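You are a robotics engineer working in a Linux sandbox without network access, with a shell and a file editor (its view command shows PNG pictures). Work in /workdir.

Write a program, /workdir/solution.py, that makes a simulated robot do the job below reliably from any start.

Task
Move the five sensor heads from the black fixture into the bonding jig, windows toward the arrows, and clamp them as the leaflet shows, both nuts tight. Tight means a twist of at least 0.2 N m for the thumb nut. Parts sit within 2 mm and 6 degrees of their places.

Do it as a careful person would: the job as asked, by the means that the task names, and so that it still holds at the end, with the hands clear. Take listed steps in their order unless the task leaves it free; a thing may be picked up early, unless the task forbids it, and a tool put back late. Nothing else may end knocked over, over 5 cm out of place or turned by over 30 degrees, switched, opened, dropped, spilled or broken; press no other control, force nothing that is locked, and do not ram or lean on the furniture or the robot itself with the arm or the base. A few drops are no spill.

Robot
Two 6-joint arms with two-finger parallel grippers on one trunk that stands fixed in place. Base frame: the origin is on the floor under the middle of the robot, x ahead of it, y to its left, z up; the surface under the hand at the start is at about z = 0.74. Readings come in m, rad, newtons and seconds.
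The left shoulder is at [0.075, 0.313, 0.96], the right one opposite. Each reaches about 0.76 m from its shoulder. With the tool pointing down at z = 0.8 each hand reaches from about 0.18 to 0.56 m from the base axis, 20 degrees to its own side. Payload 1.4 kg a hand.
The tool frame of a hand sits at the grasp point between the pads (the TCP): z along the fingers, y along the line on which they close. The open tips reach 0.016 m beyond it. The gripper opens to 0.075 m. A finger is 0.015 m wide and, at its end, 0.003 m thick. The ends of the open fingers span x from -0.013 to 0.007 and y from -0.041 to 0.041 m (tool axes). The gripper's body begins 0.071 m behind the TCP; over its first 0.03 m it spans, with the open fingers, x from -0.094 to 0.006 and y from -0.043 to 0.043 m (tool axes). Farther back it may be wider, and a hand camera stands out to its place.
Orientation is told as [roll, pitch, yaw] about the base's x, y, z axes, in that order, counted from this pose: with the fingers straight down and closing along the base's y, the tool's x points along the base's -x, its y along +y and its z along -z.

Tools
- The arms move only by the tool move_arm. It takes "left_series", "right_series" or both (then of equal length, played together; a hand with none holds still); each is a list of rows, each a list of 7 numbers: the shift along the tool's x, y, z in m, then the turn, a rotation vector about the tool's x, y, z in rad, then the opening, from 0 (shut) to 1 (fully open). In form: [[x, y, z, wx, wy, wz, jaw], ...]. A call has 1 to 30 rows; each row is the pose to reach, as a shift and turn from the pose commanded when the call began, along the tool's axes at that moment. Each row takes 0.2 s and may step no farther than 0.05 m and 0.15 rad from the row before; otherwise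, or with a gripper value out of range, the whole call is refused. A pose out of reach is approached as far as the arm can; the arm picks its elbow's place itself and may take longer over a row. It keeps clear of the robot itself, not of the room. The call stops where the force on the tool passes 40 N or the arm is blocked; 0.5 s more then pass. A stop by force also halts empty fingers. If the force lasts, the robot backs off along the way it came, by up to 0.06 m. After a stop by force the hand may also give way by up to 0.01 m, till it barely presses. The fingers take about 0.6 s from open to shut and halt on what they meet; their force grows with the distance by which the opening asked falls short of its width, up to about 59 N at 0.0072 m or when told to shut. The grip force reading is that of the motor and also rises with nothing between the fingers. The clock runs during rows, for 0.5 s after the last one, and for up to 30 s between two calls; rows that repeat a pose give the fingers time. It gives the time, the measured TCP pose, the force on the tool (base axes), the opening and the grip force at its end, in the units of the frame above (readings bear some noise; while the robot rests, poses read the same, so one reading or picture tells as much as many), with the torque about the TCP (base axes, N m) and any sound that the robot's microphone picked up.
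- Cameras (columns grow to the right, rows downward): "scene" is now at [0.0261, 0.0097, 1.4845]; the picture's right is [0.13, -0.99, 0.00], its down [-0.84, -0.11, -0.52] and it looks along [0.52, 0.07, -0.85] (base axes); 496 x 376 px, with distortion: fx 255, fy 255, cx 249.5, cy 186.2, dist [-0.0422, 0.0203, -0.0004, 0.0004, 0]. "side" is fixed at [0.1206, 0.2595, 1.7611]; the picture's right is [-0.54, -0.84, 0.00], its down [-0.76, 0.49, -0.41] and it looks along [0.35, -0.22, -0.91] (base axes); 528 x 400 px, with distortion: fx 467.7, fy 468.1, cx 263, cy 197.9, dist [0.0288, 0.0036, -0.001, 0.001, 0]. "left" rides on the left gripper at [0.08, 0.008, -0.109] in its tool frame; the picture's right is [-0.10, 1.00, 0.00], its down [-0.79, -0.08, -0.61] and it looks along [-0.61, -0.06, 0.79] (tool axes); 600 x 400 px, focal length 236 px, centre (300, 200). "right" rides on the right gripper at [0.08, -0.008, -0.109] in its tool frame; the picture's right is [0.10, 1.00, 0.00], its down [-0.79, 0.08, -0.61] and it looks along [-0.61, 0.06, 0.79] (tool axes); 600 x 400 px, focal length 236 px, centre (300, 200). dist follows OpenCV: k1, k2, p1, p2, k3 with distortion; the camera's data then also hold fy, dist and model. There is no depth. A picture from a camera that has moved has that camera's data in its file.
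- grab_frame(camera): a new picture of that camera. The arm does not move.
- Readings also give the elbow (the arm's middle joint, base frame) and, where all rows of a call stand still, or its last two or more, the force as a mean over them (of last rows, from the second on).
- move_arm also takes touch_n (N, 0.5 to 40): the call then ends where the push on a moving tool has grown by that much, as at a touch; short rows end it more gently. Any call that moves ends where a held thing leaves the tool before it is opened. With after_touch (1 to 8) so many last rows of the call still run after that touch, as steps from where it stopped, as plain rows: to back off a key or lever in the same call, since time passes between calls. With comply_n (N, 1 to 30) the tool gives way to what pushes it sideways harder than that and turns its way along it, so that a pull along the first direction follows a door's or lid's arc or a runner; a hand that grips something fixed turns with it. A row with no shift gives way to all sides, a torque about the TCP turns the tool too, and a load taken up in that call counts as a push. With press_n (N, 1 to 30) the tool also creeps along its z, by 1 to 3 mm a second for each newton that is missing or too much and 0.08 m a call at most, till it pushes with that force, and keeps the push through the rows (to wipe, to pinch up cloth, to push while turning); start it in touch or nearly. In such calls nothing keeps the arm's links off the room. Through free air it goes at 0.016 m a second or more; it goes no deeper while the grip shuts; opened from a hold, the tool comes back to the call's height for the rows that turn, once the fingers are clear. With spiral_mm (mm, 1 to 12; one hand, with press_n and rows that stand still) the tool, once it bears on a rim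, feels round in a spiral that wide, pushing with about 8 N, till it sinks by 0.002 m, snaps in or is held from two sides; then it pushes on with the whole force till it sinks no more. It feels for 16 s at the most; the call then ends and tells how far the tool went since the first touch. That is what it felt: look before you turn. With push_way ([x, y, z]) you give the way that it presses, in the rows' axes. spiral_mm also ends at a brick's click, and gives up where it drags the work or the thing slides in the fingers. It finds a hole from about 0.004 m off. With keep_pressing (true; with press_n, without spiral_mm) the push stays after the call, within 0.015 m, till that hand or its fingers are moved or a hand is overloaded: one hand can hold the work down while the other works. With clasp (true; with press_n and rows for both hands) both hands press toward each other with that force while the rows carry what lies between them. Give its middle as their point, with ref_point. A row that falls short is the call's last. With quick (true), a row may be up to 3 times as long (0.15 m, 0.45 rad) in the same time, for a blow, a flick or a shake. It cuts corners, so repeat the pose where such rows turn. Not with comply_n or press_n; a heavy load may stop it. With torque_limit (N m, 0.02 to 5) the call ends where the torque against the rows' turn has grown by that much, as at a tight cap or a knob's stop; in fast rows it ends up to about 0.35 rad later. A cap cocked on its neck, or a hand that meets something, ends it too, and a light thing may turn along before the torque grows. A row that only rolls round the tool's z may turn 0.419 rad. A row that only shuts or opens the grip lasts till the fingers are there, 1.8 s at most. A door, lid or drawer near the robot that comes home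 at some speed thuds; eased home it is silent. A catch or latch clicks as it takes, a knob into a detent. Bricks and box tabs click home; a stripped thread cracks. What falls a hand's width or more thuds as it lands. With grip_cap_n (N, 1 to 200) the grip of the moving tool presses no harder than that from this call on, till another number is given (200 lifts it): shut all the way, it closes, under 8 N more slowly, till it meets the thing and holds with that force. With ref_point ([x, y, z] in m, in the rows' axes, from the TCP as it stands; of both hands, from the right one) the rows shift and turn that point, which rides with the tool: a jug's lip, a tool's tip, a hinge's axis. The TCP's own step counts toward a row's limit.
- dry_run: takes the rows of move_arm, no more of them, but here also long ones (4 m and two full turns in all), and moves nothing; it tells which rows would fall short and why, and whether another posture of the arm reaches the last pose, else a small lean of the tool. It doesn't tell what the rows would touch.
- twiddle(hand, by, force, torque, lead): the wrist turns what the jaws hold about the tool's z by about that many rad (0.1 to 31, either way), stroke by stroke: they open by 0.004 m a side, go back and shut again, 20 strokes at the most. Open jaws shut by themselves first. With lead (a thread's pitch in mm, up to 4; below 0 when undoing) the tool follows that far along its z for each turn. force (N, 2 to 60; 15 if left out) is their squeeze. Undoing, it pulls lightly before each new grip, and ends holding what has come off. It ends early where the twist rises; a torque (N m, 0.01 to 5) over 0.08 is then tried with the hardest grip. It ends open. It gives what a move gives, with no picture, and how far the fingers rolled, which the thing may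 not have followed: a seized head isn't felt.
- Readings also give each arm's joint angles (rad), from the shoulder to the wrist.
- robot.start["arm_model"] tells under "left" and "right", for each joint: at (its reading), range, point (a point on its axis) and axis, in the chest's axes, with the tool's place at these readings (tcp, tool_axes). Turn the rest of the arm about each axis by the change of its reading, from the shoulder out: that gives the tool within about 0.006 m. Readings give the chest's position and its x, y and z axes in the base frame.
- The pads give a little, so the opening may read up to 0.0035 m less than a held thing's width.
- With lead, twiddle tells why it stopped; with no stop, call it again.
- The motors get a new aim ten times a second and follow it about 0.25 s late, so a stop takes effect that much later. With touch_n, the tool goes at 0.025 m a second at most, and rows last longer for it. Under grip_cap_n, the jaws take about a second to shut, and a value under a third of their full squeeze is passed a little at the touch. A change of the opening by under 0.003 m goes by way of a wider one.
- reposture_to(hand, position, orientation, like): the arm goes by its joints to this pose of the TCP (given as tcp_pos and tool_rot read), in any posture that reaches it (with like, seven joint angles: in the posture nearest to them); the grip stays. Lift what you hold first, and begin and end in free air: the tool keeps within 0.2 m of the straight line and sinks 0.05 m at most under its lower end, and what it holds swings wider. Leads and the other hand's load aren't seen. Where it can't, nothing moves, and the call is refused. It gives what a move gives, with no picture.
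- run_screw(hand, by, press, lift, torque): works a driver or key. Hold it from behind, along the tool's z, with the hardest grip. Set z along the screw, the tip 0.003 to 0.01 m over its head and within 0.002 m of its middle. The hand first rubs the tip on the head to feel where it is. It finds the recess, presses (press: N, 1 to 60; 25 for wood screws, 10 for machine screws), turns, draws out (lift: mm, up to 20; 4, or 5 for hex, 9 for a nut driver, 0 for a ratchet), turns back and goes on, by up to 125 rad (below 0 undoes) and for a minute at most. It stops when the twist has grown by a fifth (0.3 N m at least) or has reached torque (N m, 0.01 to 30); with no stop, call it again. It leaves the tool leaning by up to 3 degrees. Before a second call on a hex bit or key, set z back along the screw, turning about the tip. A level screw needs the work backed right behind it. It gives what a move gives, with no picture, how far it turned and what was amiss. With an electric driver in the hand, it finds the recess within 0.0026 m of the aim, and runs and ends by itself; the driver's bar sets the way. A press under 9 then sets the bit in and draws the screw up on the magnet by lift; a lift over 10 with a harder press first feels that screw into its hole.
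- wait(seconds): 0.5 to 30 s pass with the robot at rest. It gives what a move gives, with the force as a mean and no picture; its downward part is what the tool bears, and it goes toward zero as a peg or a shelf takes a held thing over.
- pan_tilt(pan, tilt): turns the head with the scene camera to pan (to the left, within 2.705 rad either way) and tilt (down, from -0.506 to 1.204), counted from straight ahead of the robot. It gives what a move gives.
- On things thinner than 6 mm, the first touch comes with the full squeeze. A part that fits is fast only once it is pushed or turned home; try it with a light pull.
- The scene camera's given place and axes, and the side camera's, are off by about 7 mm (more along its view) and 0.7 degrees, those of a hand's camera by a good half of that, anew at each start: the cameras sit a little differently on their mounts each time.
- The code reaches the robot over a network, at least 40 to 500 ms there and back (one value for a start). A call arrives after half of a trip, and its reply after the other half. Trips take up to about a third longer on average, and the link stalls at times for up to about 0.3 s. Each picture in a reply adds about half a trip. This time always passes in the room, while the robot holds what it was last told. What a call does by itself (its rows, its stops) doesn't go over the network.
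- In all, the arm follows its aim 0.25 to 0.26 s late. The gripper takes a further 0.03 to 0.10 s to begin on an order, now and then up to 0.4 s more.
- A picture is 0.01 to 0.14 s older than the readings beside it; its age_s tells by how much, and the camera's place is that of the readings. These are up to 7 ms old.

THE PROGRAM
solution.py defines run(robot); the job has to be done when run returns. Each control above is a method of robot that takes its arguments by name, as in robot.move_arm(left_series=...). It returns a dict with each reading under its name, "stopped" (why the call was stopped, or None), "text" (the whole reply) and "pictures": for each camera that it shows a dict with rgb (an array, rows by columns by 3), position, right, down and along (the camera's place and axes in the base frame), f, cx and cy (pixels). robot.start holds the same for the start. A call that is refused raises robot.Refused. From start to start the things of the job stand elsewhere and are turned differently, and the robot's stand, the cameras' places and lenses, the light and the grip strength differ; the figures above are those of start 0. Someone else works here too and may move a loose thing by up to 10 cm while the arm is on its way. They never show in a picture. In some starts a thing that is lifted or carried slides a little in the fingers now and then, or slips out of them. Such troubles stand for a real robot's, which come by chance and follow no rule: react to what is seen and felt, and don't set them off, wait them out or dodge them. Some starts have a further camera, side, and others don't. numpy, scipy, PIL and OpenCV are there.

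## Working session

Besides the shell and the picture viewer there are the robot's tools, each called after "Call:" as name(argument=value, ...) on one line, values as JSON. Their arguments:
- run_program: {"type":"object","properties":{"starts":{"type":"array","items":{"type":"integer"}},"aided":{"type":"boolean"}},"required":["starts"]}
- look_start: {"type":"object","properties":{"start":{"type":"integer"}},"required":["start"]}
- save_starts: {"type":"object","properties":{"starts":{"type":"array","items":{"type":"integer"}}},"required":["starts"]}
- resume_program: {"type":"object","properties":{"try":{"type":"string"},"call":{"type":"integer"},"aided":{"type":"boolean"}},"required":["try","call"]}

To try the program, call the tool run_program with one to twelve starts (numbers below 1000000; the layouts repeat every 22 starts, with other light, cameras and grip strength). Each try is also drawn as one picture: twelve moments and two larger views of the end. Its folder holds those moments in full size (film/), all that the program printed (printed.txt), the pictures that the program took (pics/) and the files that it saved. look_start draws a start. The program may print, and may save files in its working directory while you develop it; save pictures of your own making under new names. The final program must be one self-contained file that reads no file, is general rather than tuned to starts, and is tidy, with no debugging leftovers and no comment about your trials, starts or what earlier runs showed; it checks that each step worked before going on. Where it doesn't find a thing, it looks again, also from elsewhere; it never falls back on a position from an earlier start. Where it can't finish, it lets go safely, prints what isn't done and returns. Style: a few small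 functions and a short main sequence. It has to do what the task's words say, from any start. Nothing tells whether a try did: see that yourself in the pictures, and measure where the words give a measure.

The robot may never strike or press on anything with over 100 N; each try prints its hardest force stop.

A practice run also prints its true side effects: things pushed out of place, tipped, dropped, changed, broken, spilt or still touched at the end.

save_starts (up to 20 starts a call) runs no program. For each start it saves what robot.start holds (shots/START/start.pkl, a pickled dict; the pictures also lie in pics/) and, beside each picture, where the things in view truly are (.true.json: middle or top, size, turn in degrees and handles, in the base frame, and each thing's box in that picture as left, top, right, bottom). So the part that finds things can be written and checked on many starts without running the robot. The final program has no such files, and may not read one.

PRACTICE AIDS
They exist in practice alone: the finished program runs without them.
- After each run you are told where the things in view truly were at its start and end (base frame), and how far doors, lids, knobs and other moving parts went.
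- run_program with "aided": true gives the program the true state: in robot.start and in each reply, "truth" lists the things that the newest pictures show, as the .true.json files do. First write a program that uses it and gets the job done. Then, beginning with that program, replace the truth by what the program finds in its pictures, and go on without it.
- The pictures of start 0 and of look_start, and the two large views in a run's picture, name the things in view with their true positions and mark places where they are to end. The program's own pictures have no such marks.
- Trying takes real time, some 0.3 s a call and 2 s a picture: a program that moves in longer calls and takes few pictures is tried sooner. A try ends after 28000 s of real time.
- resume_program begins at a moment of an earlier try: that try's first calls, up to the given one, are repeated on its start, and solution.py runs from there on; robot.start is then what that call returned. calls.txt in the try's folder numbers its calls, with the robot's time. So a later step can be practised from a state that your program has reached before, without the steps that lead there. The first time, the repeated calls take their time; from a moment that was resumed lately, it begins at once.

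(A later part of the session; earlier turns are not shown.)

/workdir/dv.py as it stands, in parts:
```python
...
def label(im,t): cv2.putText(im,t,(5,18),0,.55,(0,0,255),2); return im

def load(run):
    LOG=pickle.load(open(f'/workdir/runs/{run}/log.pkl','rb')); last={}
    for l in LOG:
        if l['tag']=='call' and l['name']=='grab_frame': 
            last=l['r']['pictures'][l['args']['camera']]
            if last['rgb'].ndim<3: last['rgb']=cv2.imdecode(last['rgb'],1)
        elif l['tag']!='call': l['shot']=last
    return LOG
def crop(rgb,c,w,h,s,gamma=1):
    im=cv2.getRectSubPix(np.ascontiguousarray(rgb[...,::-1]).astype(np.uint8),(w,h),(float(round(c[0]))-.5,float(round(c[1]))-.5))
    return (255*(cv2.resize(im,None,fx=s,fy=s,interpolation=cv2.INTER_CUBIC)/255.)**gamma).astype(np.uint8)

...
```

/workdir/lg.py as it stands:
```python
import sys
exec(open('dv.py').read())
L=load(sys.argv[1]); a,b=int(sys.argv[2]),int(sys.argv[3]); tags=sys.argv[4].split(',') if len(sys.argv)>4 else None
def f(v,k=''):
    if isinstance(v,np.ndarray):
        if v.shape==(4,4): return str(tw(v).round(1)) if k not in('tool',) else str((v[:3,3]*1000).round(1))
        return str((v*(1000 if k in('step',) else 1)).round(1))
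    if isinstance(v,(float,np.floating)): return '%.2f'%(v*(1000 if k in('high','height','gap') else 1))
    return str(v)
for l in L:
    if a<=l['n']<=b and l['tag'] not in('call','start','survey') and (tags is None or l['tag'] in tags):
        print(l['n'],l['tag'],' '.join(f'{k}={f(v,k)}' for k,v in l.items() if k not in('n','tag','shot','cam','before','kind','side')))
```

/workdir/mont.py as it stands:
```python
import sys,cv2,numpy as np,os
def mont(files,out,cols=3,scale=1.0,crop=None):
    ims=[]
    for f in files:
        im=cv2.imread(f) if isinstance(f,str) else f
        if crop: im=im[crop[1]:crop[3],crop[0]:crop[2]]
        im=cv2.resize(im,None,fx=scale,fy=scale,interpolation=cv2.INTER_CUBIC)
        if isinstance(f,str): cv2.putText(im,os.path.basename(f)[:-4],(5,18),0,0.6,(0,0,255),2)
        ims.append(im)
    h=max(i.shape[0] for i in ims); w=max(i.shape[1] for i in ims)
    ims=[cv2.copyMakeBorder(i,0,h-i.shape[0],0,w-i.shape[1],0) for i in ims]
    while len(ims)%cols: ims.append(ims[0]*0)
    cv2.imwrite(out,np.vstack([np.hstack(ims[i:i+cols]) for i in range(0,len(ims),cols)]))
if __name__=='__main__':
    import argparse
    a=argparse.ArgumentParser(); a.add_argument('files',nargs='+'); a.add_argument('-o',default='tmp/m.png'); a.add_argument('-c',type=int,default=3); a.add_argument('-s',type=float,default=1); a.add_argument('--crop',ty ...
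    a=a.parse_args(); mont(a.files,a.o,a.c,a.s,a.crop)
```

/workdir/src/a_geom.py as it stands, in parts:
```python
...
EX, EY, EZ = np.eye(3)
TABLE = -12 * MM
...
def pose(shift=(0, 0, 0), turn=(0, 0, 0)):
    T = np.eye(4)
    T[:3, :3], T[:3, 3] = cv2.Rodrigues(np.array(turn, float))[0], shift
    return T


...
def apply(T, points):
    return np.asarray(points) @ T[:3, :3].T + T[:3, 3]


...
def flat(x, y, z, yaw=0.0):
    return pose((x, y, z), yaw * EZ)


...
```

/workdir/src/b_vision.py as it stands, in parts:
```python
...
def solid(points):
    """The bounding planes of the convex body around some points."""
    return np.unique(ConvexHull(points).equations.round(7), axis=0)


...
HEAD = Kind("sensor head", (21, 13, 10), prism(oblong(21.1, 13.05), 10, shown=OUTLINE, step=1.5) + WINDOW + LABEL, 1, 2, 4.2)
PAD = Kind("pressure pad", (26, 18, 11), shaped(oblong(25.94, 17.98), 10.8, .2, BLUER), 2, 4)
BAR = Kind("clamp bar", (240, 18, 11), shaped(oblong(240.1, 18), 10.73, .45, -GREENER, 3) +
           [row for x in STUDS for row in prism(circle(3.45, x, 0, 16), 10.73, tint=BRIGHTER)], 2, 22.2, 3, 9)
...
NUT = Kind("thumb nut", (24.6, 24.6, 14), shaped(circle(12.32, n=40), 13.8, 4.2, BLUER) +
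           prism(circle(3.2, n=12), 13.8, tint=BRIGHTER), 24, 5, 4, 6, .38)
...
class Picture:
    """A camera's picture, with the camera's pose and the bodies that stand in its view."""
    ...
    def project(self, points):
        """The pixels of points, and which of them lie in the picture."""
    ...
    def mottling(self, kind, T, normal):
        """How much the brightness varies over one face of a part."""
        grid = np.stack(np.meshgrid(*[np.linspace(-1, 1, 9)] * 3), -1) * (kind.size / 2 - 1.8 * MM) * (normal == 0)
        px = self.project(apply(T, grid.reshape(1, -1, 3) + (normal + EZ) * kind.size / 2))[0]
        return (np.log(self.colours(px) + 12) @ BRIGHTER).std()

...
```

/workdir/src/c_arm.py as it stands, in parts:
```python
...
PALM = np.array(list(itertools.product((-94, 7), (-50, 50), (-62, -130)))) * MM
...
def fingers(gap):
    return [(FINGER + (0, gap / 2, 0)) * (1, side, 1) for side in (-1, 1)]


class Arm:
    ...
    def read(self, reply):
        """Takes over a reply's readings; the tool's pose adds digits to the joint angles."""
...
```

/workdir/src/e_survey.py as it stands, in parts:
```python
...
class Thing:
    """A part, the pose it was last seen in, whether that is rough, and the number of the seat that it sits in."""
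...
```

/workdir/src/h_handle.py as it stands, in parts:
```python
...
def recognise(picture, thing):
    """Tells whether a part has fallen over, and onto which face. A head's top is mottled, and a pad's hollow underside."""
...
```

Call:
run_program(starts=[5,6,9], aided=true)

```text
start 5: the program ran to its end; ended at 802 s after 340 calls; force stops 0; side effects: none; picture: runs/040_start5/film.png
truly, at the start (base frame, m): sensor head middle [0.52, 0.413, 0.779], turned -90.0 degrees; pressure pad middle [0.59, -0.431, 0.745], turned 108.0 degrees; sensor head middle [0.52, 0.374, 0.779], turned -90.0 degrees; pressure pad middle [0.404, 0.148, 0.745], turned 165.0 degrees; sensor head middle [0.52, 0.335, 0.779], turned -90.0 degrees; pressure pad middle [0.276, -0.274, 0.745], turned -132.0 degrees; sensor head middle [0.52, 0.296, 0.779], turned -90.0 degrees; pressure pad middle [0.385, -0.034, 0.745], turned -1.0 degrees; sensor head middle [0.52, 0.257, 0.779], turned -90.0 degrees; pressure pad middle [0.357, -0.348, 0.745], turned 132.0 degrees; clamp bar middle [0.623, 0.184, 0.745], turned -64.0 degrees; thumb nut middle [0.636, -0.109, 0.747], turned 93.0 degrees; thumb nut middle [0.564, -0.213, 0.751], turned -51.0 degrees; kitting tray middle [0.505, -0.255, 0.744], turned -90.0 degrees
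truly, at the end (base frame, m): sensor head middle [0.52, 0.413, 0.779], turned -90.0 degrees; pressure pad middle [0.59, -0.431, 0.745], turned 108.0 degrees; sensor head middle [0.52, 0.374, 0.779], turned -90.0 degrees; pressure pad middle [0.357, -0.078, 0.749], turned 45.0 degrees; sensor head middle [0.52, 0.335, 0.779], turned -90.0 degrees; pressure pad middle [0.276, -0.274, 0.745], turned -132.0 degrees; sensor head middle [0.32, -0.037, 0.745], turned -135.0 degrees; pressure pad middle [0.407, -0.057, 0.745], turned -179.0 degrees; sensor head middle [0.38, 0.018, 0.745], turned -46.0 degrees; pressure pad middle [0.357, -0.348, 0.745], turned 132.0 degrees; clamp bar middle [0.623, 0.184, 0.745], turned -64.0 degrees; thumb nut middle [0.636, -0.109, 0.747], turned 93.0 degrees; thumb nut middle [0.567, -0.21, 0.751], turned -52.0 degrees
survey pressure pad [ -91. -105.] aim [-100.  -88.] [(' pad', [0.407, -0.057, 0.745], 180)]
side found False
T 103 the pressure pad is not between the fingers
survey sensor head [-97. -42.] aim [-100.  -40.] [(' pad', [0.407, -0.057, 0.745], 180)]
survey sensor head [-146.  -48.] aim [-157.  -43.] [(' pad', [0.407, -0.057, 0.745], 180), ('head', [0.35, 0.001, 0.746], 90)]
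side found True
survey sensor head [-118.  -32.] aim [-128.  -38.] [(' pad', [0.407, -0.057, 0.745], 180), ('head', [0.38, 0.018, 0.745], 180)]
survey pressure pad [-141. -127.] aim [-155. -125.] [(' pad', [0.357, -0.078, 0.749], 90), (' pad', [0.407, -0.057, 0.745], 180), ('head', [0.38, 0.018, 0.745], 180)]
T 237 the left arm stopped: out of reach
survey sensor head [-158.    2.] aim [-160.    0.] [(' pad', [0.357, -0.078, 0.749], 90), (' pad', [0.407, -0.057, 0.745], 180), ('head', [0.38, 0.018, 0.745], 180)]
survey sensor head [-142.   13.] aim [-157.    3.] [(' pad', [0.357, -0.078, 0.749], 90), ('head', [0.355, 0.061, 0.746], 90), (' pad', [0.407, -0.057, 0.745], 180), ('head', [0.38, 0.018, 0.745], 180)]
side found True
survey sensor head [-178.  -86.] aim [-188.  -82.] [(' pad', [0.357, -0.078, 0.749], 90), ('head', [0.32, -0.037, 0.745], 180), (' pad', [0.407, -0.057, 0.745], 180), ('head', [0.38, 0.018, 0.745], 180)]
T 335 the left arm stopped: out of reach

start 6: the program ran to its end; ended at 945 s after 348 calls; force stops 0; side effects: none; picture: runs/040_start6/film.png
truly, at the start (base frame, m): sensor head middle [0.52, 0.413, 0.779], turned -90.0 degrees; pressure pad middle [0.396, -0.339, 0.745], turned -30.0 degrees; sensor head middle [0.52, 0.374, 0.779], turned -90.0 degrees; pressure pad middle [0.61, -0.173, 0.749], turned 152.0 degrees; sensor head middle [0.52, 0.335, 0.779], turned -90.0 degrees; pressure pad middle [0.47, -0.326, 0.749], turned -136.0 degrees; sensor head middle [0.52, 0.296, 0.779], turned -90.0 degrees; pressure pad middle [0.391, 0.021, 0.745], turned -77.0 degrees; sensor head middle [0.52, 0.257, 0.779], turned -90.0 degrees; pressure pad middle [0.397, -0.46, 0.745], turned -18.0 degrees; clamp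 bar middle [0.675, 0.332, 0.745], turned 29.0 degrees; thumb nut middle [0.621, -0.035, 0.747], turned 123.0 degrees; thumb nut middle [0.298, -0.077, 0.747], turned -16.0 degrees; kitting tray middle [0.523, -0.25, 0.744], turned -112.0 degrees
truly, at the end (base frame, m): 
survey pressure pad [-90. -93.] aim [-100.  -88.] [(' pad', [0.405, -0.045, 0.749], 90)]
side found True
survey pressure pad [-113.  -28.] aim [-128.  -38.] [(' pad', [0.38, 0.018, 0.75], 141)]
survey sensor head [-129.  -83.] aim [-130.  -80.] [(' pad', [0.38, 0.018, 0.75], 141)]
survey sensor head [-92. -89.] aim [-100.  -85.] [(' pad', [0.38, 0.018, 0.75], 141)]
side found True
survey sensor head [-118.  -87.] aim [-128.  -82.] [(' pad', [0.38, 0.018, 0.75], 141)]
survey pressure pad [-186.  -39.] aim [-190.  -40.] [(' pad', [0.38, 0.018, 0.75], 141)]
T 241 no lay
survey sensor head [-127.   42.] aim [-130.   40.] [(' pad', [0.38, 0.018, 0.75], 141)]
survey sensor head [-119. -167.] aim [-130. -165.] [(' pad', [0.38, 0.018, 0.75], 141)]
side found True
survey sensor head [-117. -169.] aim [-128. -162.] [(' pad', [0.38, 0.018, 0.75], 141)]

start 9: the program ran to its end; ended at 738 s after 325 calls; force stops 0; side effects: none; picture: runs/040_start9/film.png
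truly, at the start (base frame, m): sensor head middle [0.52, 0.413, 0.779], turned -90.0 degrees; pressure pad middle [0.597, 0.031, 0.745], turned 116.0 degrees; sensor head middle [0.52, 0.374, 0.779], turned -90.0 degrees; pressure pad middle [0.317, -0.273, 0.745], turned 116.0 degrees; sensor head middle [0.52, 0.335, 0.779], turned -90.0 degrees; pressure pad middle [0.619, -0.059, 0.745], turned 92.0 degrees; sensor head middle [0.52, 0.296, 0.779], turned -90.0 degrees; pressure pad middle [0.496, -0.206, 0.749], turned -166.0 degrees; sensor head middle [0.52, 0.257, 0.779], turned -90.0 degrees; pressure pad middle [0.575, -0.356, 0.749], turned -158.0 degrees; clamp bar middle [0.382, 0.132, 0.745], turned 85.0 degrees; thumb nut middle [0.527, -0.425, 0.749], turned 71.0 degrees; thumb nut middle [0.512, -0.254, 0.751], turned 34.0 degrees; kitting tray middle [0.517, -0.293, 0.744], turned -84.0 degrees
truly, at the end (base frame, m): sensor head middle [0.52, 0.413, 0.779], turned -90.0 degrees; pressure pad middle [0.597, 0.031, 0.745], turned 116.0 degrees; sensor head middle [0.52, 0.374, 0.779], turned -90.0 degrees; pressure pad middle [0.317, -0.273, 0.745], turned 116.0 degrees; sensor head middle [0.52, 0.335, 0.779], turned -90.0 degrees; pressure pad middle [0.619, -0.059, 0.745], turned 92.0 degrees; sensor head middle [0.324, -0.078, 0.746], turned 46.0 degrees; pressure pad middle [0.328, -0.003, 0.745], turned -135.0 degrees; sensor head middle [0.352, -0.042, 0.746], turned -134.0 degrees; pressure pad middle [0.573, -0.357, 0.749], turned -157.0 degrees; clamp bar middle [0.382, 0.132, 0.745], turned 85.0 degrees; thumb nut middle [0.527, -0.427, 0.749], turned 74.0 degrees; thumb nut middle [0.508, -0.256, 0.751], turned 35.0 degrees
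survey pressure pad [-130.  -79.] aim [-130.  -80.] [(' nut', [0.527, -0.425, 0.749], 18)]
survey pressure pad [ -97. -142.] aim [-125. -125.] [(' pad', [0.401, -0.093, 0.745], 180), (' nut', [0.527, -0.425, 0.749], 18)]
side found False
T 98 the pressure pad is not where it was
survey sensor head [-127.  -84.] aim [-130.  -80.] [(' pad', [0.401, -0.093, 0.745], 180), (' nut', [0.527, -0.425, 0.749], 18)]
survey sensor head [-145.  -92.] aim [-157.  -83.] [(' pad', [0.401, -0.093, 0.745], 180), ('head', [0.352, -0.042, 0.746], 90), (' nut', [0.527, -0.425, 0.749], 18)]
T 169 the right arm stopped: out of reach
survey pressure pad [ -99. -119.] aim [-100. -120.] [(' pad', [0.4, -0.07, 0.745], 180), ('head', [0.352, -0.042, 0.746], 90), (' nut', [0.527, -0.425, 0.749], 18)]
survey pressure pad [-107. -171.] aim [-125. -165.] [(' pad', [0.389, -0.121, 0.749], 90), ('head', [0.352, -0.042, 0.746], 90), (' nut', [0.527, -0.427, 0.749], 18)]
side found True
survey pressure pad [-171.  -53.] aim [-188.  -42.] [('head', [0.352, -0.042, 0.746], 90), (' nut', [0.527, -0.427, 0.749], 18)]
survey sensor head [-98. -78.] aim [-100.  -80.] [('head', [0.352, -0.042, 0.746], 90), (' nut', [0.527, -0.427, 0.749], 18)]
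survey sensor head [-173. -128.] aim [-187. -123.] [('head', [0.324, -0.078, 0.746], 90), ('head', [0.352, -0.042, 0.746], 90), (' nut', [0.527, -0.427, 0.749], 18)]
T 320 the left arm stopped: out of reach
```

```bash
cd /workdir && python3 - <<'E'
import pickle,glob
exec(open('dv.py').read())
for f in sorted(glob.glob('/workdir/runs/040_*/log.pkl')):
  L=pickle.load(open(f,'rb'))
  for l in L:
    if l['tag']=='call' and 'out of reach' in l['r'].get('text',''):
        s=list(l['args'])[0][:-7]; r=l['r']; print(f[14:25],l['n'],s,r[s+'_tcp_pos'],r[s+'_tool_rot'],r[s+'_joint angles'],len(l['args'][s+'_series']),r['text'].split('out of reach')[1][35:160].split('\n')[0])
E
for s in 5 9; do python3 lg.py 040_start$s 0 400 plan; done
```

```text
040_start5/ 237 left [0.261, -0.0155, 0.8496] [-0.061, -0.801, -0.672] [1.072, 0.12, 0.0, 2.443, -0.199, 1.796, 0.281] 20  row 15 (row 15: the arm would meet the robot's body; short by 0.003 m and 0.017 rad)
040_start5/ 335 left [0.2272, 0.0256, 0.8514] [-0.063, -0.803, -0.683] [1.108, -0.082, 0.0, 2.642, -0.195, 1.813, 0.3] 19  row 14 (row 14: the arm would meet the robot's body; short by 0.005 m and 0.035 rad)
040_start9/ 169 right [0.2679, -0.075, 0.8499] [0.071, -0.792, 0.567] [0.873, -0.147, 0.0, 2.702, -0.199, 1.717, 0.215] 14  row 9 (row 9: the arm would meet the robot's body; short by 0.006 m and 0.07 rad)
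040_start9/ 320 left [0.2329, -0.0131, 0.859] [-0.071, -0.846, -0.74] [1.14, 0.021, 0.0, 2.541, -0.246, 1.798, 0.267] 20  row 16 (row 16: the arm would meet the robot's body; short by 0.022 m and 0.052 rad)
38 plan what=pressure pad at=[-114.4  -84.2  -12.     0.     0.   178.7] arm=right grip=y90 l40 r0 a0 to=[-100.   -87.5   -3.1    0.  -116.4  137.3] cost=4.93
76 plan what=pressure pad at=[ -91.3 -105.4  -12.     0.     0.     0. ] arm=left grip=y270 l20 r0 a0 to=[-128.4  -38.4   -7.6   25.6   61.9  123. ] cost=1.39
109 plan what=sensor head at=[ 19.7 207.3  22.2   0.    0.  -89.4] arm=left grip=y0 l20 r0 a0 to=[-100.  -40.  -12.    0.    0.  -45.] cost=0.79
127 plan what=sensor head at=[-98.9 -41.6 -12.    0.    0.  -45. ] arm=right grip=y90 l45 r0 a0 to=[-156.6  -43.4   -5.7  -35.1   84.8 -111.6] cost=4.98
170 plan what=sensor head at=[-149.9  -48.7  -12.     0.     0.    45. ] arm=left grip=y270 l30 r0 a0 to=[-128.3  -38.3   -7.7   28.5   68.7  120. ] cost=2.02
209 plan what=pressure pad at=[-95.7  97.4 -12.    0.    0.  -15.7] arm=right grip=y90 l40 r0 a0 to=[-154.7 -125.3   -3.1  -37.8   91.2 -107.6] cost=3.77
244 plan what=sensor head at=[ 19.9 246.6  22.2   0.    0.  -88.9] arm=left grip=y180 l20 r0 a0 to=[-160.    0.  -12.    0.    0.  135.] cost=0.33
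266 plan what=sensor head at=[-156.8    1.5  -12.     0.     0.   137.1] arm=left grip=y90 l40 r0 a0 to=[-156.6    3.4   -5.7  -70.3   29.1  -38.4] cost=5.21
311 plan what=sensor head at=[-145.    10.6  -12.     0.     0.   136. ] arm=right grip=y270 l30 r0 a0 to=[-188.3  -81.7   -7.7   56.4   23.3   40.8] cost=2.26
38 plan what=pressure pad at=[  -4.4 -256.7   -8.    -0.    -0.  -166. ] arm=right grip=y0 l20 r0 a0 to=[-130.  -80.  -12.    0.    0.   45.] cost=0.02
57 plan what=pressure pad at=[-130.5  -79.9  -12.    -0.    -0.  -134.8] arm=right grip=y90 l40 r0 a0 to=[-124.7 -125.3   -3.1  -37.8   91.2 -107.6] cost=4.22
96 plan what=pressure pad at=[-124.7 -125.3  -12.     0.     0.     0. ] arm=right grip=y90 l20 r0 a0 to=[-128.4  -81.6   -7.6  -25.6   61.9 -123. ] cost=1.42
104 plan what=sensor head at=[ 19.9 207.4  22.1  -0.   -0.  -90.1] arm=left grip=y0 l20 r0 a0 to=[-130.  -80.  -12.    0.    0.  -45.] cost=0.31
130 plan what=sensor head at=[-130.2  -82.6  -12.     0.     0.   -47.7] arm=right grip=y90 l45 r0 a0 to=[-156.6  -83.4   -5.7  -35.1   84.8 -111.6] cost=4.95
177 plan what=pressure pad at=[ -98.7 -142.3  -12.     0.     0.    44.9] arm=right grip=y0 l20 r0 a0 to=[-100. -120.  -12.    0.    0.   45.] cost=0.03
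198 plan what=pressure pad at=[-100.2 -119.6  -12.     0.     0.    45.6] arm=right grip=y90 l40 r0 a0 to=[-124.7 -165.3   -3.1  -37.8   91.2 -107.6] cost=3.89
237 plan what=pressure pad at=[-110.6 -171.   -12.     0.     0.    44.9] arm=right grip=y270 l20 r0 a0 to=[-188.4  -41.6   -7.6   50.6   20.9   41.6] cost=1.59
277 plan what=sensor head at=[ 19.7 246.5  22.1  -0.   -0.  -90.6] arm=left grip=y180 l20 r0 a0 to=[-100.  -80.  -12.    0.    0.  135.] cost=0.32
302 plan what=sensor head at=[-97.9 -79.2 -12.    0.    0.  137.4] arm=right grip=y270 l35 r0 a0 to=[-186.6 -123.4   -5.7   70.3   29.1   38.4] cost=2.74
```

```bash
cd /workdir && cat > tmp/r3.py <<'E'
exec(open('dv.py').read())
NOTES=[]
def note(tag,**k): NOTES.append(k)
ims=[]
for run in sorted(glob.glob('runs/040_*')):
    L=load(run[5:]); truth=None
    for i,l in enumerate(L):
        if l['tag']=='call' and l['r'].get('truth'): truth=l['r']['truth']
        if l['tag']=='view':
            lk=L[i-1]; kind=PAD if 'pad' in l['name'] else HEAD
            t=min((t for t in truth if t['name']==kind.name),key=lambda t:norm(np.array(t['centre'][:2])-(.5,.05)-l['xy']))
            if run.endswith('6'): t=min((t for t in truth if t['name']==kind.name),key=lambda t:norm(np.array(t['centre'][:2])-(.5,.05)-l['xy']))
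            xy=np.array(t['centre'][:2])-(.5,.05)
            p=Picture(l['shot'],l['cam'],[solid(apply(lk['tool'],q)) for q in(*fingers(lk['gap']),PALM)])
            th=Thing(kind,flat(*xy,TABLE)); NOTES.clear(); recognise(p,th)
            print(run[9:],l['n'],kind.name[-4:],'tilt',t.get('tilt'),(xy*1000).round(),'d%.0f'%(norm(p.camera[:3,3]-th.pose[:3,3])*1000),' | '.join('%.2f m%.2f'%(k['share'],k['mottling']) for k in NOTES),flush=True)
            ims.append(label(crop(p.rgb,p.project(th.pose[None,:3,3]+(0,0,.005))[0][0],56,48,3,.8),'%s %d'%(run[14:],l['n'])))
mont(ims,'tmp/a.png',9)
E
python3 tmp/r3.py
```

```text
start5 61  pad tilt 180 [ -93. -107.] d218 0.67 m0.23 | 0.45 m0.27 | 0.66 m0.22 | 0.42 m0.22
start5 63  pad tilt 180 [ -93. -107.] d226 0.54 m0.20 | 0.39 m0.21 | 0.60 m0.20 | 0.42 m0.18
start5 65  pad tilt 180 [ -93. -107.] d231 0.61 m0.30 | 0.53 m0.41 | 0.61 m0.30 | 0.37 m0.37
start5 70  pad tilt 180 [ -93. -107.] d218 0.72 m0.12 | 0.53 m0.22 | 0.73 m0.13 | 0.43 m0.17
start5 72  pad tilt 180 [ -93. -107.] d215 0.72 m0.15 | 0.44 m0.15 | 0.72 m0.17 | 0.47 m0.08
start5 74  pad tilt 180 [ -93. -107.] d229 0.90 m0.18 | 0.47 m0.23 | 0.90 m0.18 | 0.70 m0.17
start5 152 head tilt 90 [-150.  -49.] d214 0.45 m0.16 | 0.80 m0.05 | 0.47 m0.18 | 0.60 m0.07
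start5 154 head tilt 90 [-150.  -49.] d223 0.37 m0.10 | 0.72 m0.05 | 0.58 m0.20 | 0.60 m0.09
start5 156 head tilt 90 [-150.  -49.] d222 0.49 m0.39 | 0.83 m0.09 | 0.59 m0.17 | 0.50 m0.10
start5 161 head tilt 90 [-150.  -49.] d222 0.49 m0.21 | 0.81 m0.06 | 0.67 m0.14 | 0.77 m0.05
start5 163 head tilt 90 [-150.  -49.] d222 0.40 m0.19 | 0.59 m0.21 | 0.65 m0.10 | 0.56 m0.19
start5 165 head tilt 90 [-150.  -49.] d229 0.46 m0.20 | 0.80 m0.06 | 0.62 m0.09 | 0.59 m0.14
start5 190 head tilt 180 [-120.  -32.] d212 0.35 m0.17 | 0.63 m0.07 | 0.92 m0.02 | 0.72 m0.02
start5 192 head tilt 180 [-120.  -32.] d223 0.56 m0.15 | 0.59 m0.26 | 0.64 m0.01 | 0.41 m0.18
start5 194 head tilt 180 [-120.  -32.] d215 0.40 m0.19 | 0.57 m0.28 | 0.83 m0.04 | 0.53 m0.46
start5 199 head tilt 180 [-120.  -32.] d225 0.47 m0.06 | 0.73 m0.22 | 0.84 m0.05 | 0.74 m0.18
start5 201 head tilt 180 [-120.  -32.] d230 0.49 m0.12 | 0.75 m0.20 | 0.77 m0.02 | 0.59 m0.16
start5 203 head tilt 180 [-120.  -32.] d233 0.50 m0.22 | 0.61 m0.23 | 0.81 m0.04 | 0.53 m0.19
start5 236  pad tilt 90 [-143. -128.] d217 0.66 m0.35 | 1.00 m0.21 | 0.67 m0.35 | 0.50 m0.30
start5 293 head tilt 90 [-145.   11.] d212 0.47 m0.30 | 0.89 m0.08 | 0.79 m0.22 | 0.71 m0.22
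start5 295 head tilt 90 [-145.   11.] d226 0.40 m0.11 | 0.76 m0.07 | 0.49 m0.08 | 0.63 m0.06
start5 297 head tilt 90 [-145.   11.] d215 0.43 m0.29 | 0.86 m0.25 | 0.59 m0.19 | 0.65 m0.39
start5 302 head tilt 90 [-145.   11.] d226 0.40 m0.12 | 0.79 m0.03 | 0.72 m0.12 | 0.74 m0.04
start5 304 head tilt 90 [-145.   11.] d232 0.44 m0.12 | 0.64 m0.04 | 0.50 m0.17 | 0.56 m0.07
start5 306 head tilt 90 [-145.   11.] d235 0.50 m0.09 | 0.76 m0.06 | 0.55 m0.09 | 0.54 m0.05
start5 334 head tilt 180 [-180.  -87.] d214 0.36 m0.16 | 0.71 m0.27 | 0.85 m0.04 | 0.50 m0.17
start6 63  pad tilt 90 [-95. -95.] d208 0.46 m0.43 | 0.96 m0.21 | 0.48 m0.44 | 0.51 m0.34
start6 65  pad tilt 90 [-95. -95.] d216 0.43 m0.33 | 0.97 m0.32 | 0.42 m0.32 | 0.44 m0.42
start6 67  pad tilt 90 [-95. -95.] d216 0.67 m0.53 | 0.88 m0.16 | 0.69 m0.53 | 0.47 m0.40
start6 72  pad tilt 90 [-95. -95.] d203 0.40 m0.10 | 1.00 m0.04 | 0.40 m0.08 | 0.43 m0.07
start6 74  pad tilt 90 [-95. -95.] d207 0.59 m0.14 | 0.97 m0.06 | 0.56 m0.14 | 0.47 m0.21
start6 76  pad tilt 90 [-95. -95.] d211 0.49 m0.11 | 0.96 m0.15 | 0.50 m0.11 | 0.75 m0.12
start6 101  pad tilt 141 [-120.  -32.] d205 0.82 m0.14 | 0.52 m0.13 | 0.82 m0.14 | 0.57 m0.10
start6 103  pad tilt 141 [-120.  -32.] d216 0.85 m0.22 | 0.36 m0.21 | 0.82 m0.22 | 0.37 m0.23
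start6 105  pad tilt 141 [-120.  -32.] d209 0.83 m0.32 | 0.46 m0.30 | 0.84 m0.32 | 0.51 m0.34
start6 110  pad tilt 141 [-120.  -32.] d209 1.00 m0.17 | 0.75 m0.14 | 1.00 m0.17 | 0.49 m0.12
start6 112  pad tilt 141 [-120.  -32.] d215 0.93 m0.18 | 0.56 m0.16 | 0.93 m0.18 | 0.40 m0.19
start6 114  pad tilt 141 [-120.  -32.] d215 0.84 m0.18 | 0.55 m0.16 | 0.85 m0.18 | 0.32 m0.15
start6 165 head tilt 0 [ 20. 207.] d345 0.00 m0.00 | 0.00 m0.00 | 0.00 m0.00 | 0.00 m0.00
start6 167 head tilt 0 [ 20. 207.] d399 0.00 m0.00 | 0.00 m0.28 | 0.61 m0.40 | 0.00 m0.00
start6 169 head tilt 0 [ 20. 207.] d261 0.00 m0.00 | 0.00 m0.00 | 0.00 m0.00 | 0.00 m0.00
start6 174 head tilt 0 [ 20. 207.] d435 0.00 m0.03 | 0.00 m0.04 | 0.00 m0.03 | 0.00 m0.04
start6 176 head tilt 0 [ 20. 207.] d481 0.57 m0.30 | 0.79 m0.10 | 0.76 m0.31 | 0.46 m0.20
start6 178 head tilt 0 [ 20. 207.] d433 0.43 m0.24 | 0.67 m0.13 | 0.82 m0.21 | 0.47 m0.12
start6 201 head tilt 0 [ 20. 207.] d354 0.00 m0.00 | 0.00 m0.00 | 0.00 m0.00 | 0.00 m0.00
start6 203 head tilt 0 [ 20. 207.] d411 0.14 m0.55 | 0.50 m0.81 | 0.55 m0.68 | 0.44 m0.53
start6 205 head tilt 0 [ 20. 207.] d271 0.00 m0.00 | 0.00 m0.00 | 0.00 m0.00 | 0.00 m0.00
start6 210 head tilt 0 [ 20. 207.] d450 0.00 m0.18 | 1.00 m0.32 | 0.91 m0.07 | 0.00 m0.22
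start6 212 head tilt 0 [ 20. 207.] d487 0.46 m0.21 | 0.54 m0.05 | 0.61 m0.32 | 0.54 m0.32
start6 214 head tilt 0 [ 20. 207.] d452 0.59 m0.34 | 0.64 m0.12 | 0.55 m0.51 | 0.47 m0.10
start6 293 head tilt 0 [ 20. 207.] d396 0.00 m0.00 | 0.00 m0.00 | 0.00 m0.00 | 0.00 m0.00
start6 295 head tilt 0 [ 20. 207.] d395 0.00 m0.00 | 0.00 m0.00 | 0.00 m0.00 | 0.00 m0.00
start6 297 head tilt 0 [ 20. 207.] d317 0.00 m0.00 | 0.00 m0.00 | 0.00 m0.00 | 0.00 m0.00
start6 302 head tilt 0 [ 20. 207.] d511 0.00 m0.06 | 0.00 m0.05 | 0.00 m0.06 | 0.00 m0.19
start6 304 head tilt 0 [ 20. 207.] d563 0.47 m0.28 | 0.62 m0.17 | 0.68 m0.27 | 0.51 m0.16
start6 306 head tilt 0 [ 20. 207.] d499 0.56 m0.48 | 0.67 m0.11 | 0.68 m0.35 | 0.43 m0.07
start6 332 head tilt 0 [ 20. 207.] d393 0.00 m0.00 | 0.00 m0.00 | 0.00 m0.00 | 0.00 m0.00
start6 334 head tilt 0 [ 20. 207.] d393 0.00 m0.00 | 0.00 m0.00 | 0.00 m0.00 | 0.00 m0.00
start6 336 head tilt 0 [ 20. 207.] d314 0.00 m0.00 | 0.00 m0.00 | 0.00 m0.00 | 0.00 m0.00
start6 341 head tilt 0 [ 20. 207.] d509 0.00 m0.06 | 0.00 m0.05 | 0.00 m0.06 | 0.00 m0.14
start6 343 head tilt 0 [ 20. 207.] d562 0.46 m0.27 | 0.76 m0.14 | 0.83 m0.27 | 0.53 m0.39
start6 345 head tilt 0 [ 20. 207.] d497 0.49 m0.33 | 0.68 m0.09 | 0.62 m0.15 | 0.44 m0.12
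start9 81  pad tilt 180 [ -99. -143.] d225 0.92 m0.25 | 0.60 m0.28 | 0.93 m0.25 | 0.48 m0.28
start9 83  pad tilt 180 [ -99. -143.] d238 0.86 m0.27 | 0.45 m0.30 | 0.83 m0.27 | 0.41 m0.27
start9 85  pad tilt 180 [ -99. -143.] d231 0.78 m0.29 | 0.45 m0.34 | 0.75 m0.29 | 0.41 m0.36
start9 90  pad tilt 180 [ -99. -143.] d214 0.84 m0.17 | 0.39 m0.14 | 0.83 m0.18 | 0.48 m0.17
start9 92  pad tilt 180 [ -99. -143.] d209 0.92 m0.19 | 0.43 m0.20 | 0.90 m0.19 | 0.52 m0.14
start9 94  pad tilt 180 [ -99. -143.] d231 0.89 m0.28 | 0.64 m0.29 | 0.86 m0.29 | 0.45 m0.24
start9 157 head tilt 90 [-148.  -92.] d216 0.51 m0.14 | 0.93 m0.03 | 0.72 m0.18 | 0.66 m0.06
start9 159 head tilt 90 [-148.  -92.] d224 0.37 m0.06 | 0.79 m0.05 | 0.67 m0.22 | 0.66 m0.10
start9 161 head tilt 90 [-148.  -92.] d223 0.59 m0.36 | 0.92 m0.06 | 0.60 m0.17 | 0.71 m0.21
start9 166 head tilt 90 [-148.  -92.] d208 0.55 m0.26 | 0.95 m0.08 | 0.69 m0.25 | 0.79 m0.30
start9 168 head tilt 90 [-148.  -92.] d209 0.46 m0.29 | 0.74 m0.24 | 0.67 m0.17 | 0.65 m0.25
start9 222  pad tilt 90 [-111. -171.] d222 0.72 m0.24 | 1.00 m0.07 | 0.71 m0.24 | 0.57 m0.20
start9 224  pad tilt 90 [-111. -171.] d227 0.54 m0.30 | 0.99 m0.07 | 0.48 m0.30 | 0.52 m0.23
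start9 226  pad tilt 90 [-111. -171.] d219 0.55 m0.29 | 0.99 m0.07 | 0.50 m0.30 | 0.56 m0.22
start9 231  pad tilt 90 [-111. -171.] d213 0.50 m0.11 | 0.86 m0.07 | 0.49 m0.11 | 0.47 m0.10
start9 233  pad tilt 90 [-111. -171.] d213 0.42 m0.23 | 1.00 m0.20 | 0.42 m0.22 | 0.51 m0.27
start9 235  pad tilt 90 [-111. -171.] d222 0.48 m0.25 | 0.99 m0.07 | 0.42 m0.27 | 0.56 m0.19
start9 259  pad tilt 0 [-172.  -53.] d219 1.00 m0.04 | 0.59 m0.31 | 1.00 m0.04 | 0.36 m0.29
start9 261  pad tilt 0 [-172.  -53.] d230 0.99 m0.05 | 0.56 m0.38 | 0.99 m0.05 | 0.34 m0.40
start9 263  pad tilt 0 [-172.  -53.] d226 0.99 m0.04 | 0.55 m0.45 | 0.99 m0.04 | 0.31 m0.17
start9 268  pad tilt 0 [-172.  -53.] d209 1.00 m0.03 | 0.40 m0.13 | 1.00 m0.03 | 0.67 m0.02
start9 270  pad tilt 0 [-172.  -53.] d206 0.98 m0.04 | 0.41 m0.15 | 0.98 m0.04 | 0.31 m0.20
start9 272  pad tilt 0 [-172.  -53.] d222 0.98 m0.05 | 0.37 m0.25 | 0.98 m0.05 | 0.43 m0.25
start9 319 head tilt 90 [-176. -128.] d216 0.46 m0.17 | 0.91 m0.03 | 0.73 m0.19 | 0.63 m0.06
```

View /workdir/tmp/a.png

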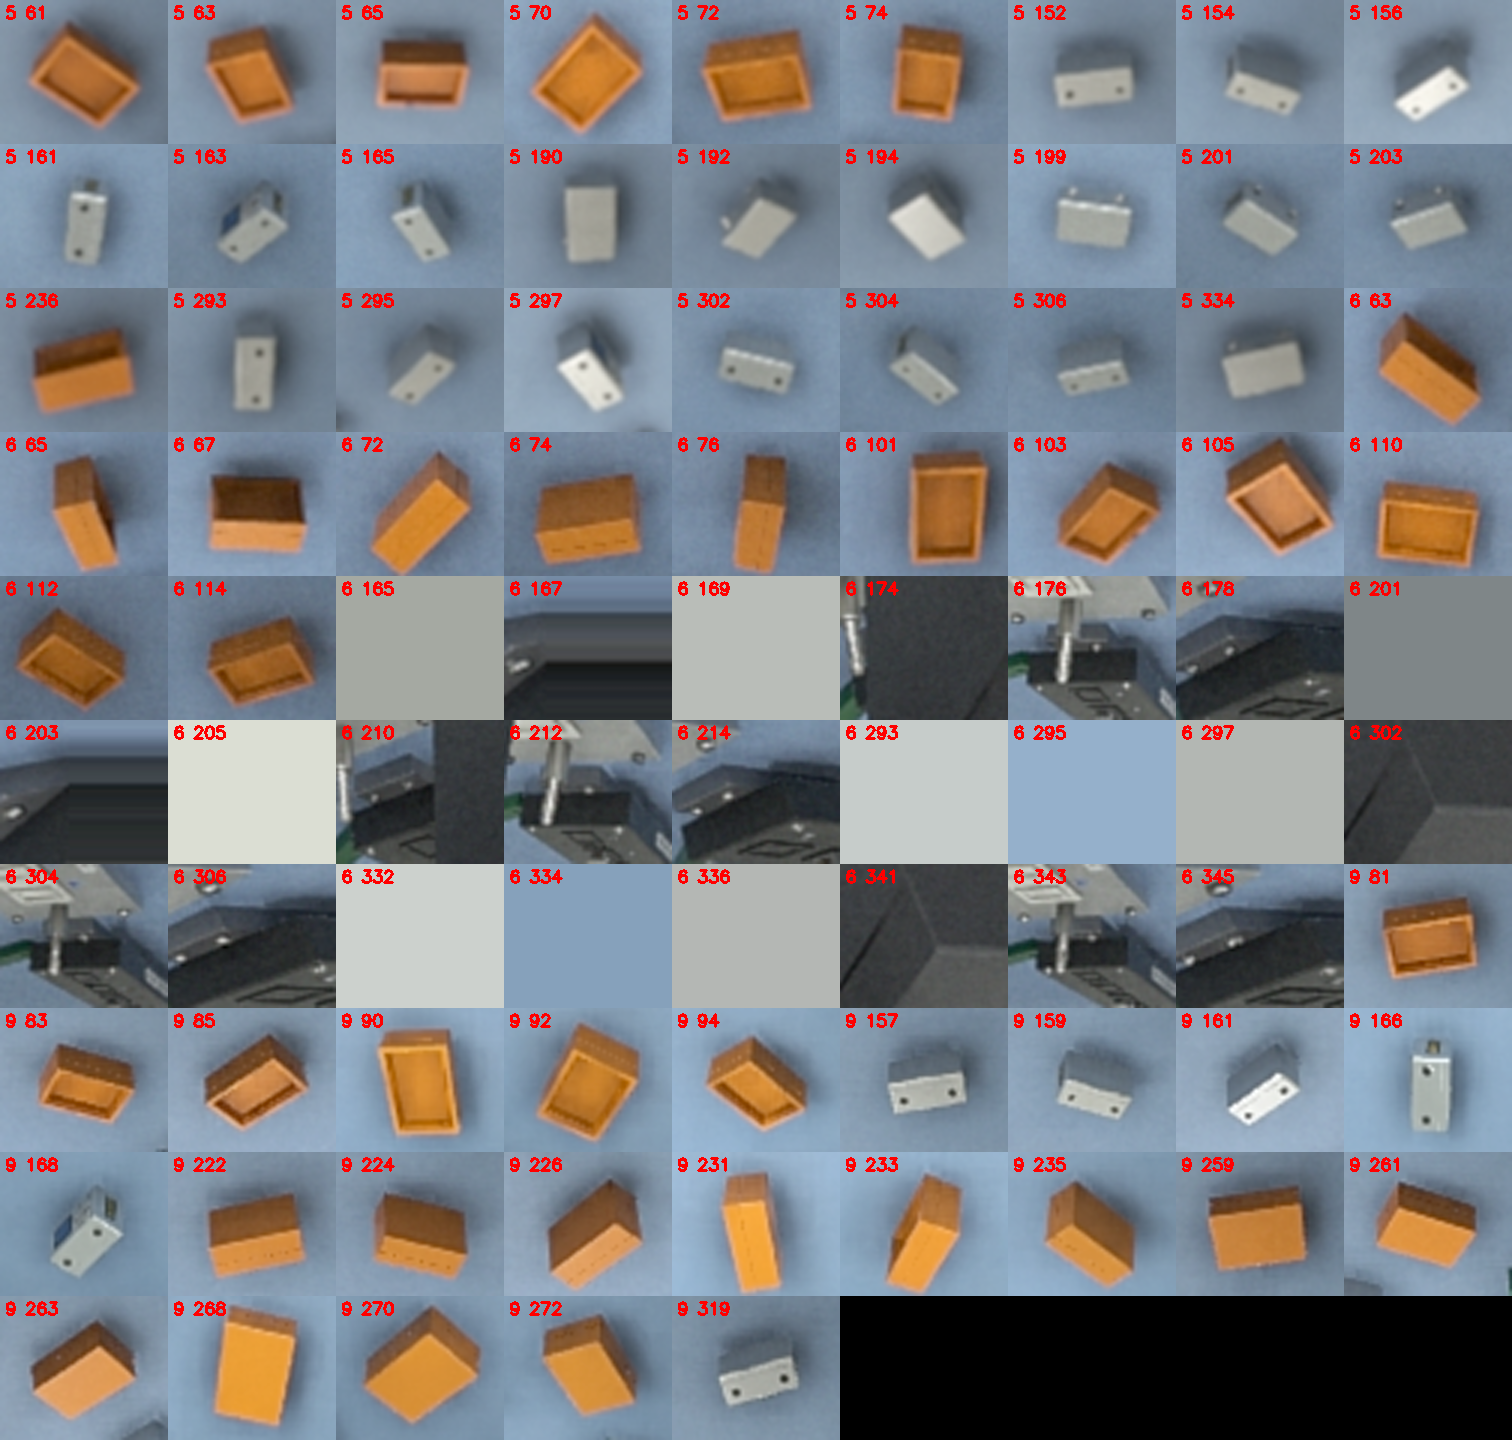

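```bash
cd /workdir && cat > tmp/r4.py <<'E'
import sys
exec(open('dv.py').read())
K={k.name:k for k in(HEAD,PAD,NUT,BAR)}; out=[]
for run in sorted(glob.glob('runs/03[678]_*')):
    L=load(run[5:]); seen=set()
    for i,l in enumerate(L):
        if l['tag']=='locate' and l['n'] not in seen and l['kind']!='thumb nut':
            seen.add(l['n'])
            lk=[m for m in L[max(0,i-15):i] if m['tag']=='look' and m['n']==l['n']][-1]
            nxt=[m['tag'] for m in L[i:i+14] if m['tag'] in('plan','early','skip','trouble','joint','line','depth','look')][:1]
            if lk['gap']<.07 or nxt not in(['plan'],['early'],['skip'],['trouble']) or run.endswith('96') and l['T'][0,3]>.1: continue
            p=Picture(l['shot'],l['cam']); k=K[l['kind']]
            out.append((k.name,l['share'],p.mottling(k,l['T'],EZ),run[5:],l['n'],(l['T'][:3,3]*1000).round().tolist()))
pickle.dump(out,open('tmp/r4.pkl','wb'))
for name in 'sensor head','pressure pad','clamp bar':
    R=[o for o in out if o[0]==name]; s=np.array([o[1] for o in R]); m=np.array([o[2] for o in R if o[1]>.55])
    print(name,len(R),'share',np.percentile(s,[0,1,3,10,50]),'mott',np.percentile(m,[0,1,10,50,90,99,100]))
    for o in sorted(R,key=lambda o:o[1])[:12]: print('   low %.2f m%.2f'%o[1:3],*o[3:])
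    if 'pad' in name:
        for o in sorted([o for o in R if o[1]>.55],key=lambda o:-o[2])[:10]: print('   mott %.2f m%.2f'%o[1:3],*o[3:])
E
python3 tmp/r4.py
```

```text
sensor head 239 share [0.   0.22 0.51 0.81 0.92] mott [0.27 0.29 0.33 0.52 0.61 0.69 0.76]
   low 0.00 m0.46 036_start64 890 [-13.0, 11.0, 4.0]
   low 0.10 m0.15 036_start64 835 [0.0, -34.0, 3.0]
   low 0.18 m0.24 036_start64 843 [-3.0, 2.0, 3.0]
   low 0.28 m0.23 036_start64 898 [-5.0, 35.0, 3.0]
   low 0.32 m0.33 036_start64 906 [-10.0, 82.0, 3.0]
   low 0.34 m0.29 036_start64 851 [-3.0, 39.0, 3.0]
   low 0.47 m0.11 036_start60 68 [100.0, -242.0, -8.0]
   low 0.51 m0.31 036_start64 859 [-9.0, 83.0, 3.0]
   low 0.51 m0.37 037_start84 234 [-5.0, 185.0, 0.0]
   low 0.68 m0.76 036_start46 249 [-98.0, -159.0, -12.0]
   low 0.71 m0.56 038_start88 130 [20.0, 247.0, 22.0]
   low 0.71 m0.56 038_start88 171 [20.0, 286.0, 22.0]
pressure pad 370 share [0.24 0.28 0.31 0.38 0.95] mott [0.01 0.02 0.03 0.05 0.07 0.08 0.08]
   low 0.24 m0.08 036_start64 739 [-0.0, -36.0, 10.0]
   low 0.26 m0.11 036_start64 802 [-2.0, 37.0, 9.0]
   low 0.28 m0.06 036_start64 763 [1.0, 73.0, 9.0]
   low 0.28 m0.08 036_start64 786 [0.0, -36.0, 10.0]
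   low 0.28 m0.27 037_start78 531 [-35.0, -487.0, -12.0]
   low 0.28 m0.25 037_start78 607 [-35.0, -487.0, -12.0]
   low 0.29 m0.28 038_start96 873 [-160.0, -0.0, -12.0]
   low 0.29 m0.28 038_start96 1040 [-160.0, -4.0, -12.0]
   low 0.30 m0.27 038_start89 698 [-166.0, -113.0, -12.0]
   low 0.31 m0.23 037_start78 569 [-37.0, -487.0, -12.0]
   low 0.31 m0.26 037_start78 683 [-36.0, -487.0, -12.0]
   low 0.31 m0.25 037_start78 759 [-35.0, -487.0, -12.0]
   mott 0.99 m0.08 038_start89 408 [154.0, -30.0, -12.0]
   mott 0.94 m0.08 036_start57 479 [128.0, -175.0, -12.0]
   mott 0.99 m0.08 036_start57 65 [108.0, -114.0, -12.0]
   mott 1.00 m0.08 038_start89 1066 [154.0, -30.0, -12.0]
   mott 1.00 m0.08 038_start89 455 [154.0, -29.0, -12.0]
   mott 0.99 m0.08 036_start57 421 [108.0, -114.0, -12.0]
   mott 0.99 m0.08 038_start89 743 [154.0, -29.0, -12.0]
   mott 0.98 m0.08 038_start89 837 [154.0, -29.0, -12.0]
   mott 0.83 m0.08 036_start57 96 [138.0, -252.0, -12.0]
   mott 0.99 m0.08 038_start89 1025 [154.0, -29.0, -12.0]
clamp bar 60 share [0.07 0.45 0.84 0.91 0.98] mott [0.07 0.07 0.09 0.14 0.74 0.84 0.85]
   low 0.07 m0.10 037_start78 106 [-6.0, -64.0, 4.0]
   low 0.71 m0.14 038_start91 38 [93.0, -35.0, -12.0]
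   low 0.88 m0.13 038_start96 38 [82.0, 134.0, -12.0]
   low 0.88 m0.12 038_start88 38 [128.0, 266.0, -14.0]
   low 0.89 m0.13 037_start74 38 [82.0, 134.0, -12.0]
   low 0.89 m0.84 036_start64 647 [-162.0, -34.0, -12.0]
   low 0.91 m0.09 036_start52 38 [82.0, 134.0, -12.0]
   low 0.91 m0.13 036_start49 38 [122.0, 133.0, -12.0]
   low 0.92 m0.85 036_start44 526 [-187.0, 5.0, -12.0]
   low 0.92 m0.29 037_start77 582 [-214.0, -37.0, -12.0]
   low 0.94 m0.63 038_start106 581 [-183.0, 32.0, -12.0]
   low 0.95 m0.14 036_start50 37 [176.0, 284.0, -13.0]
```

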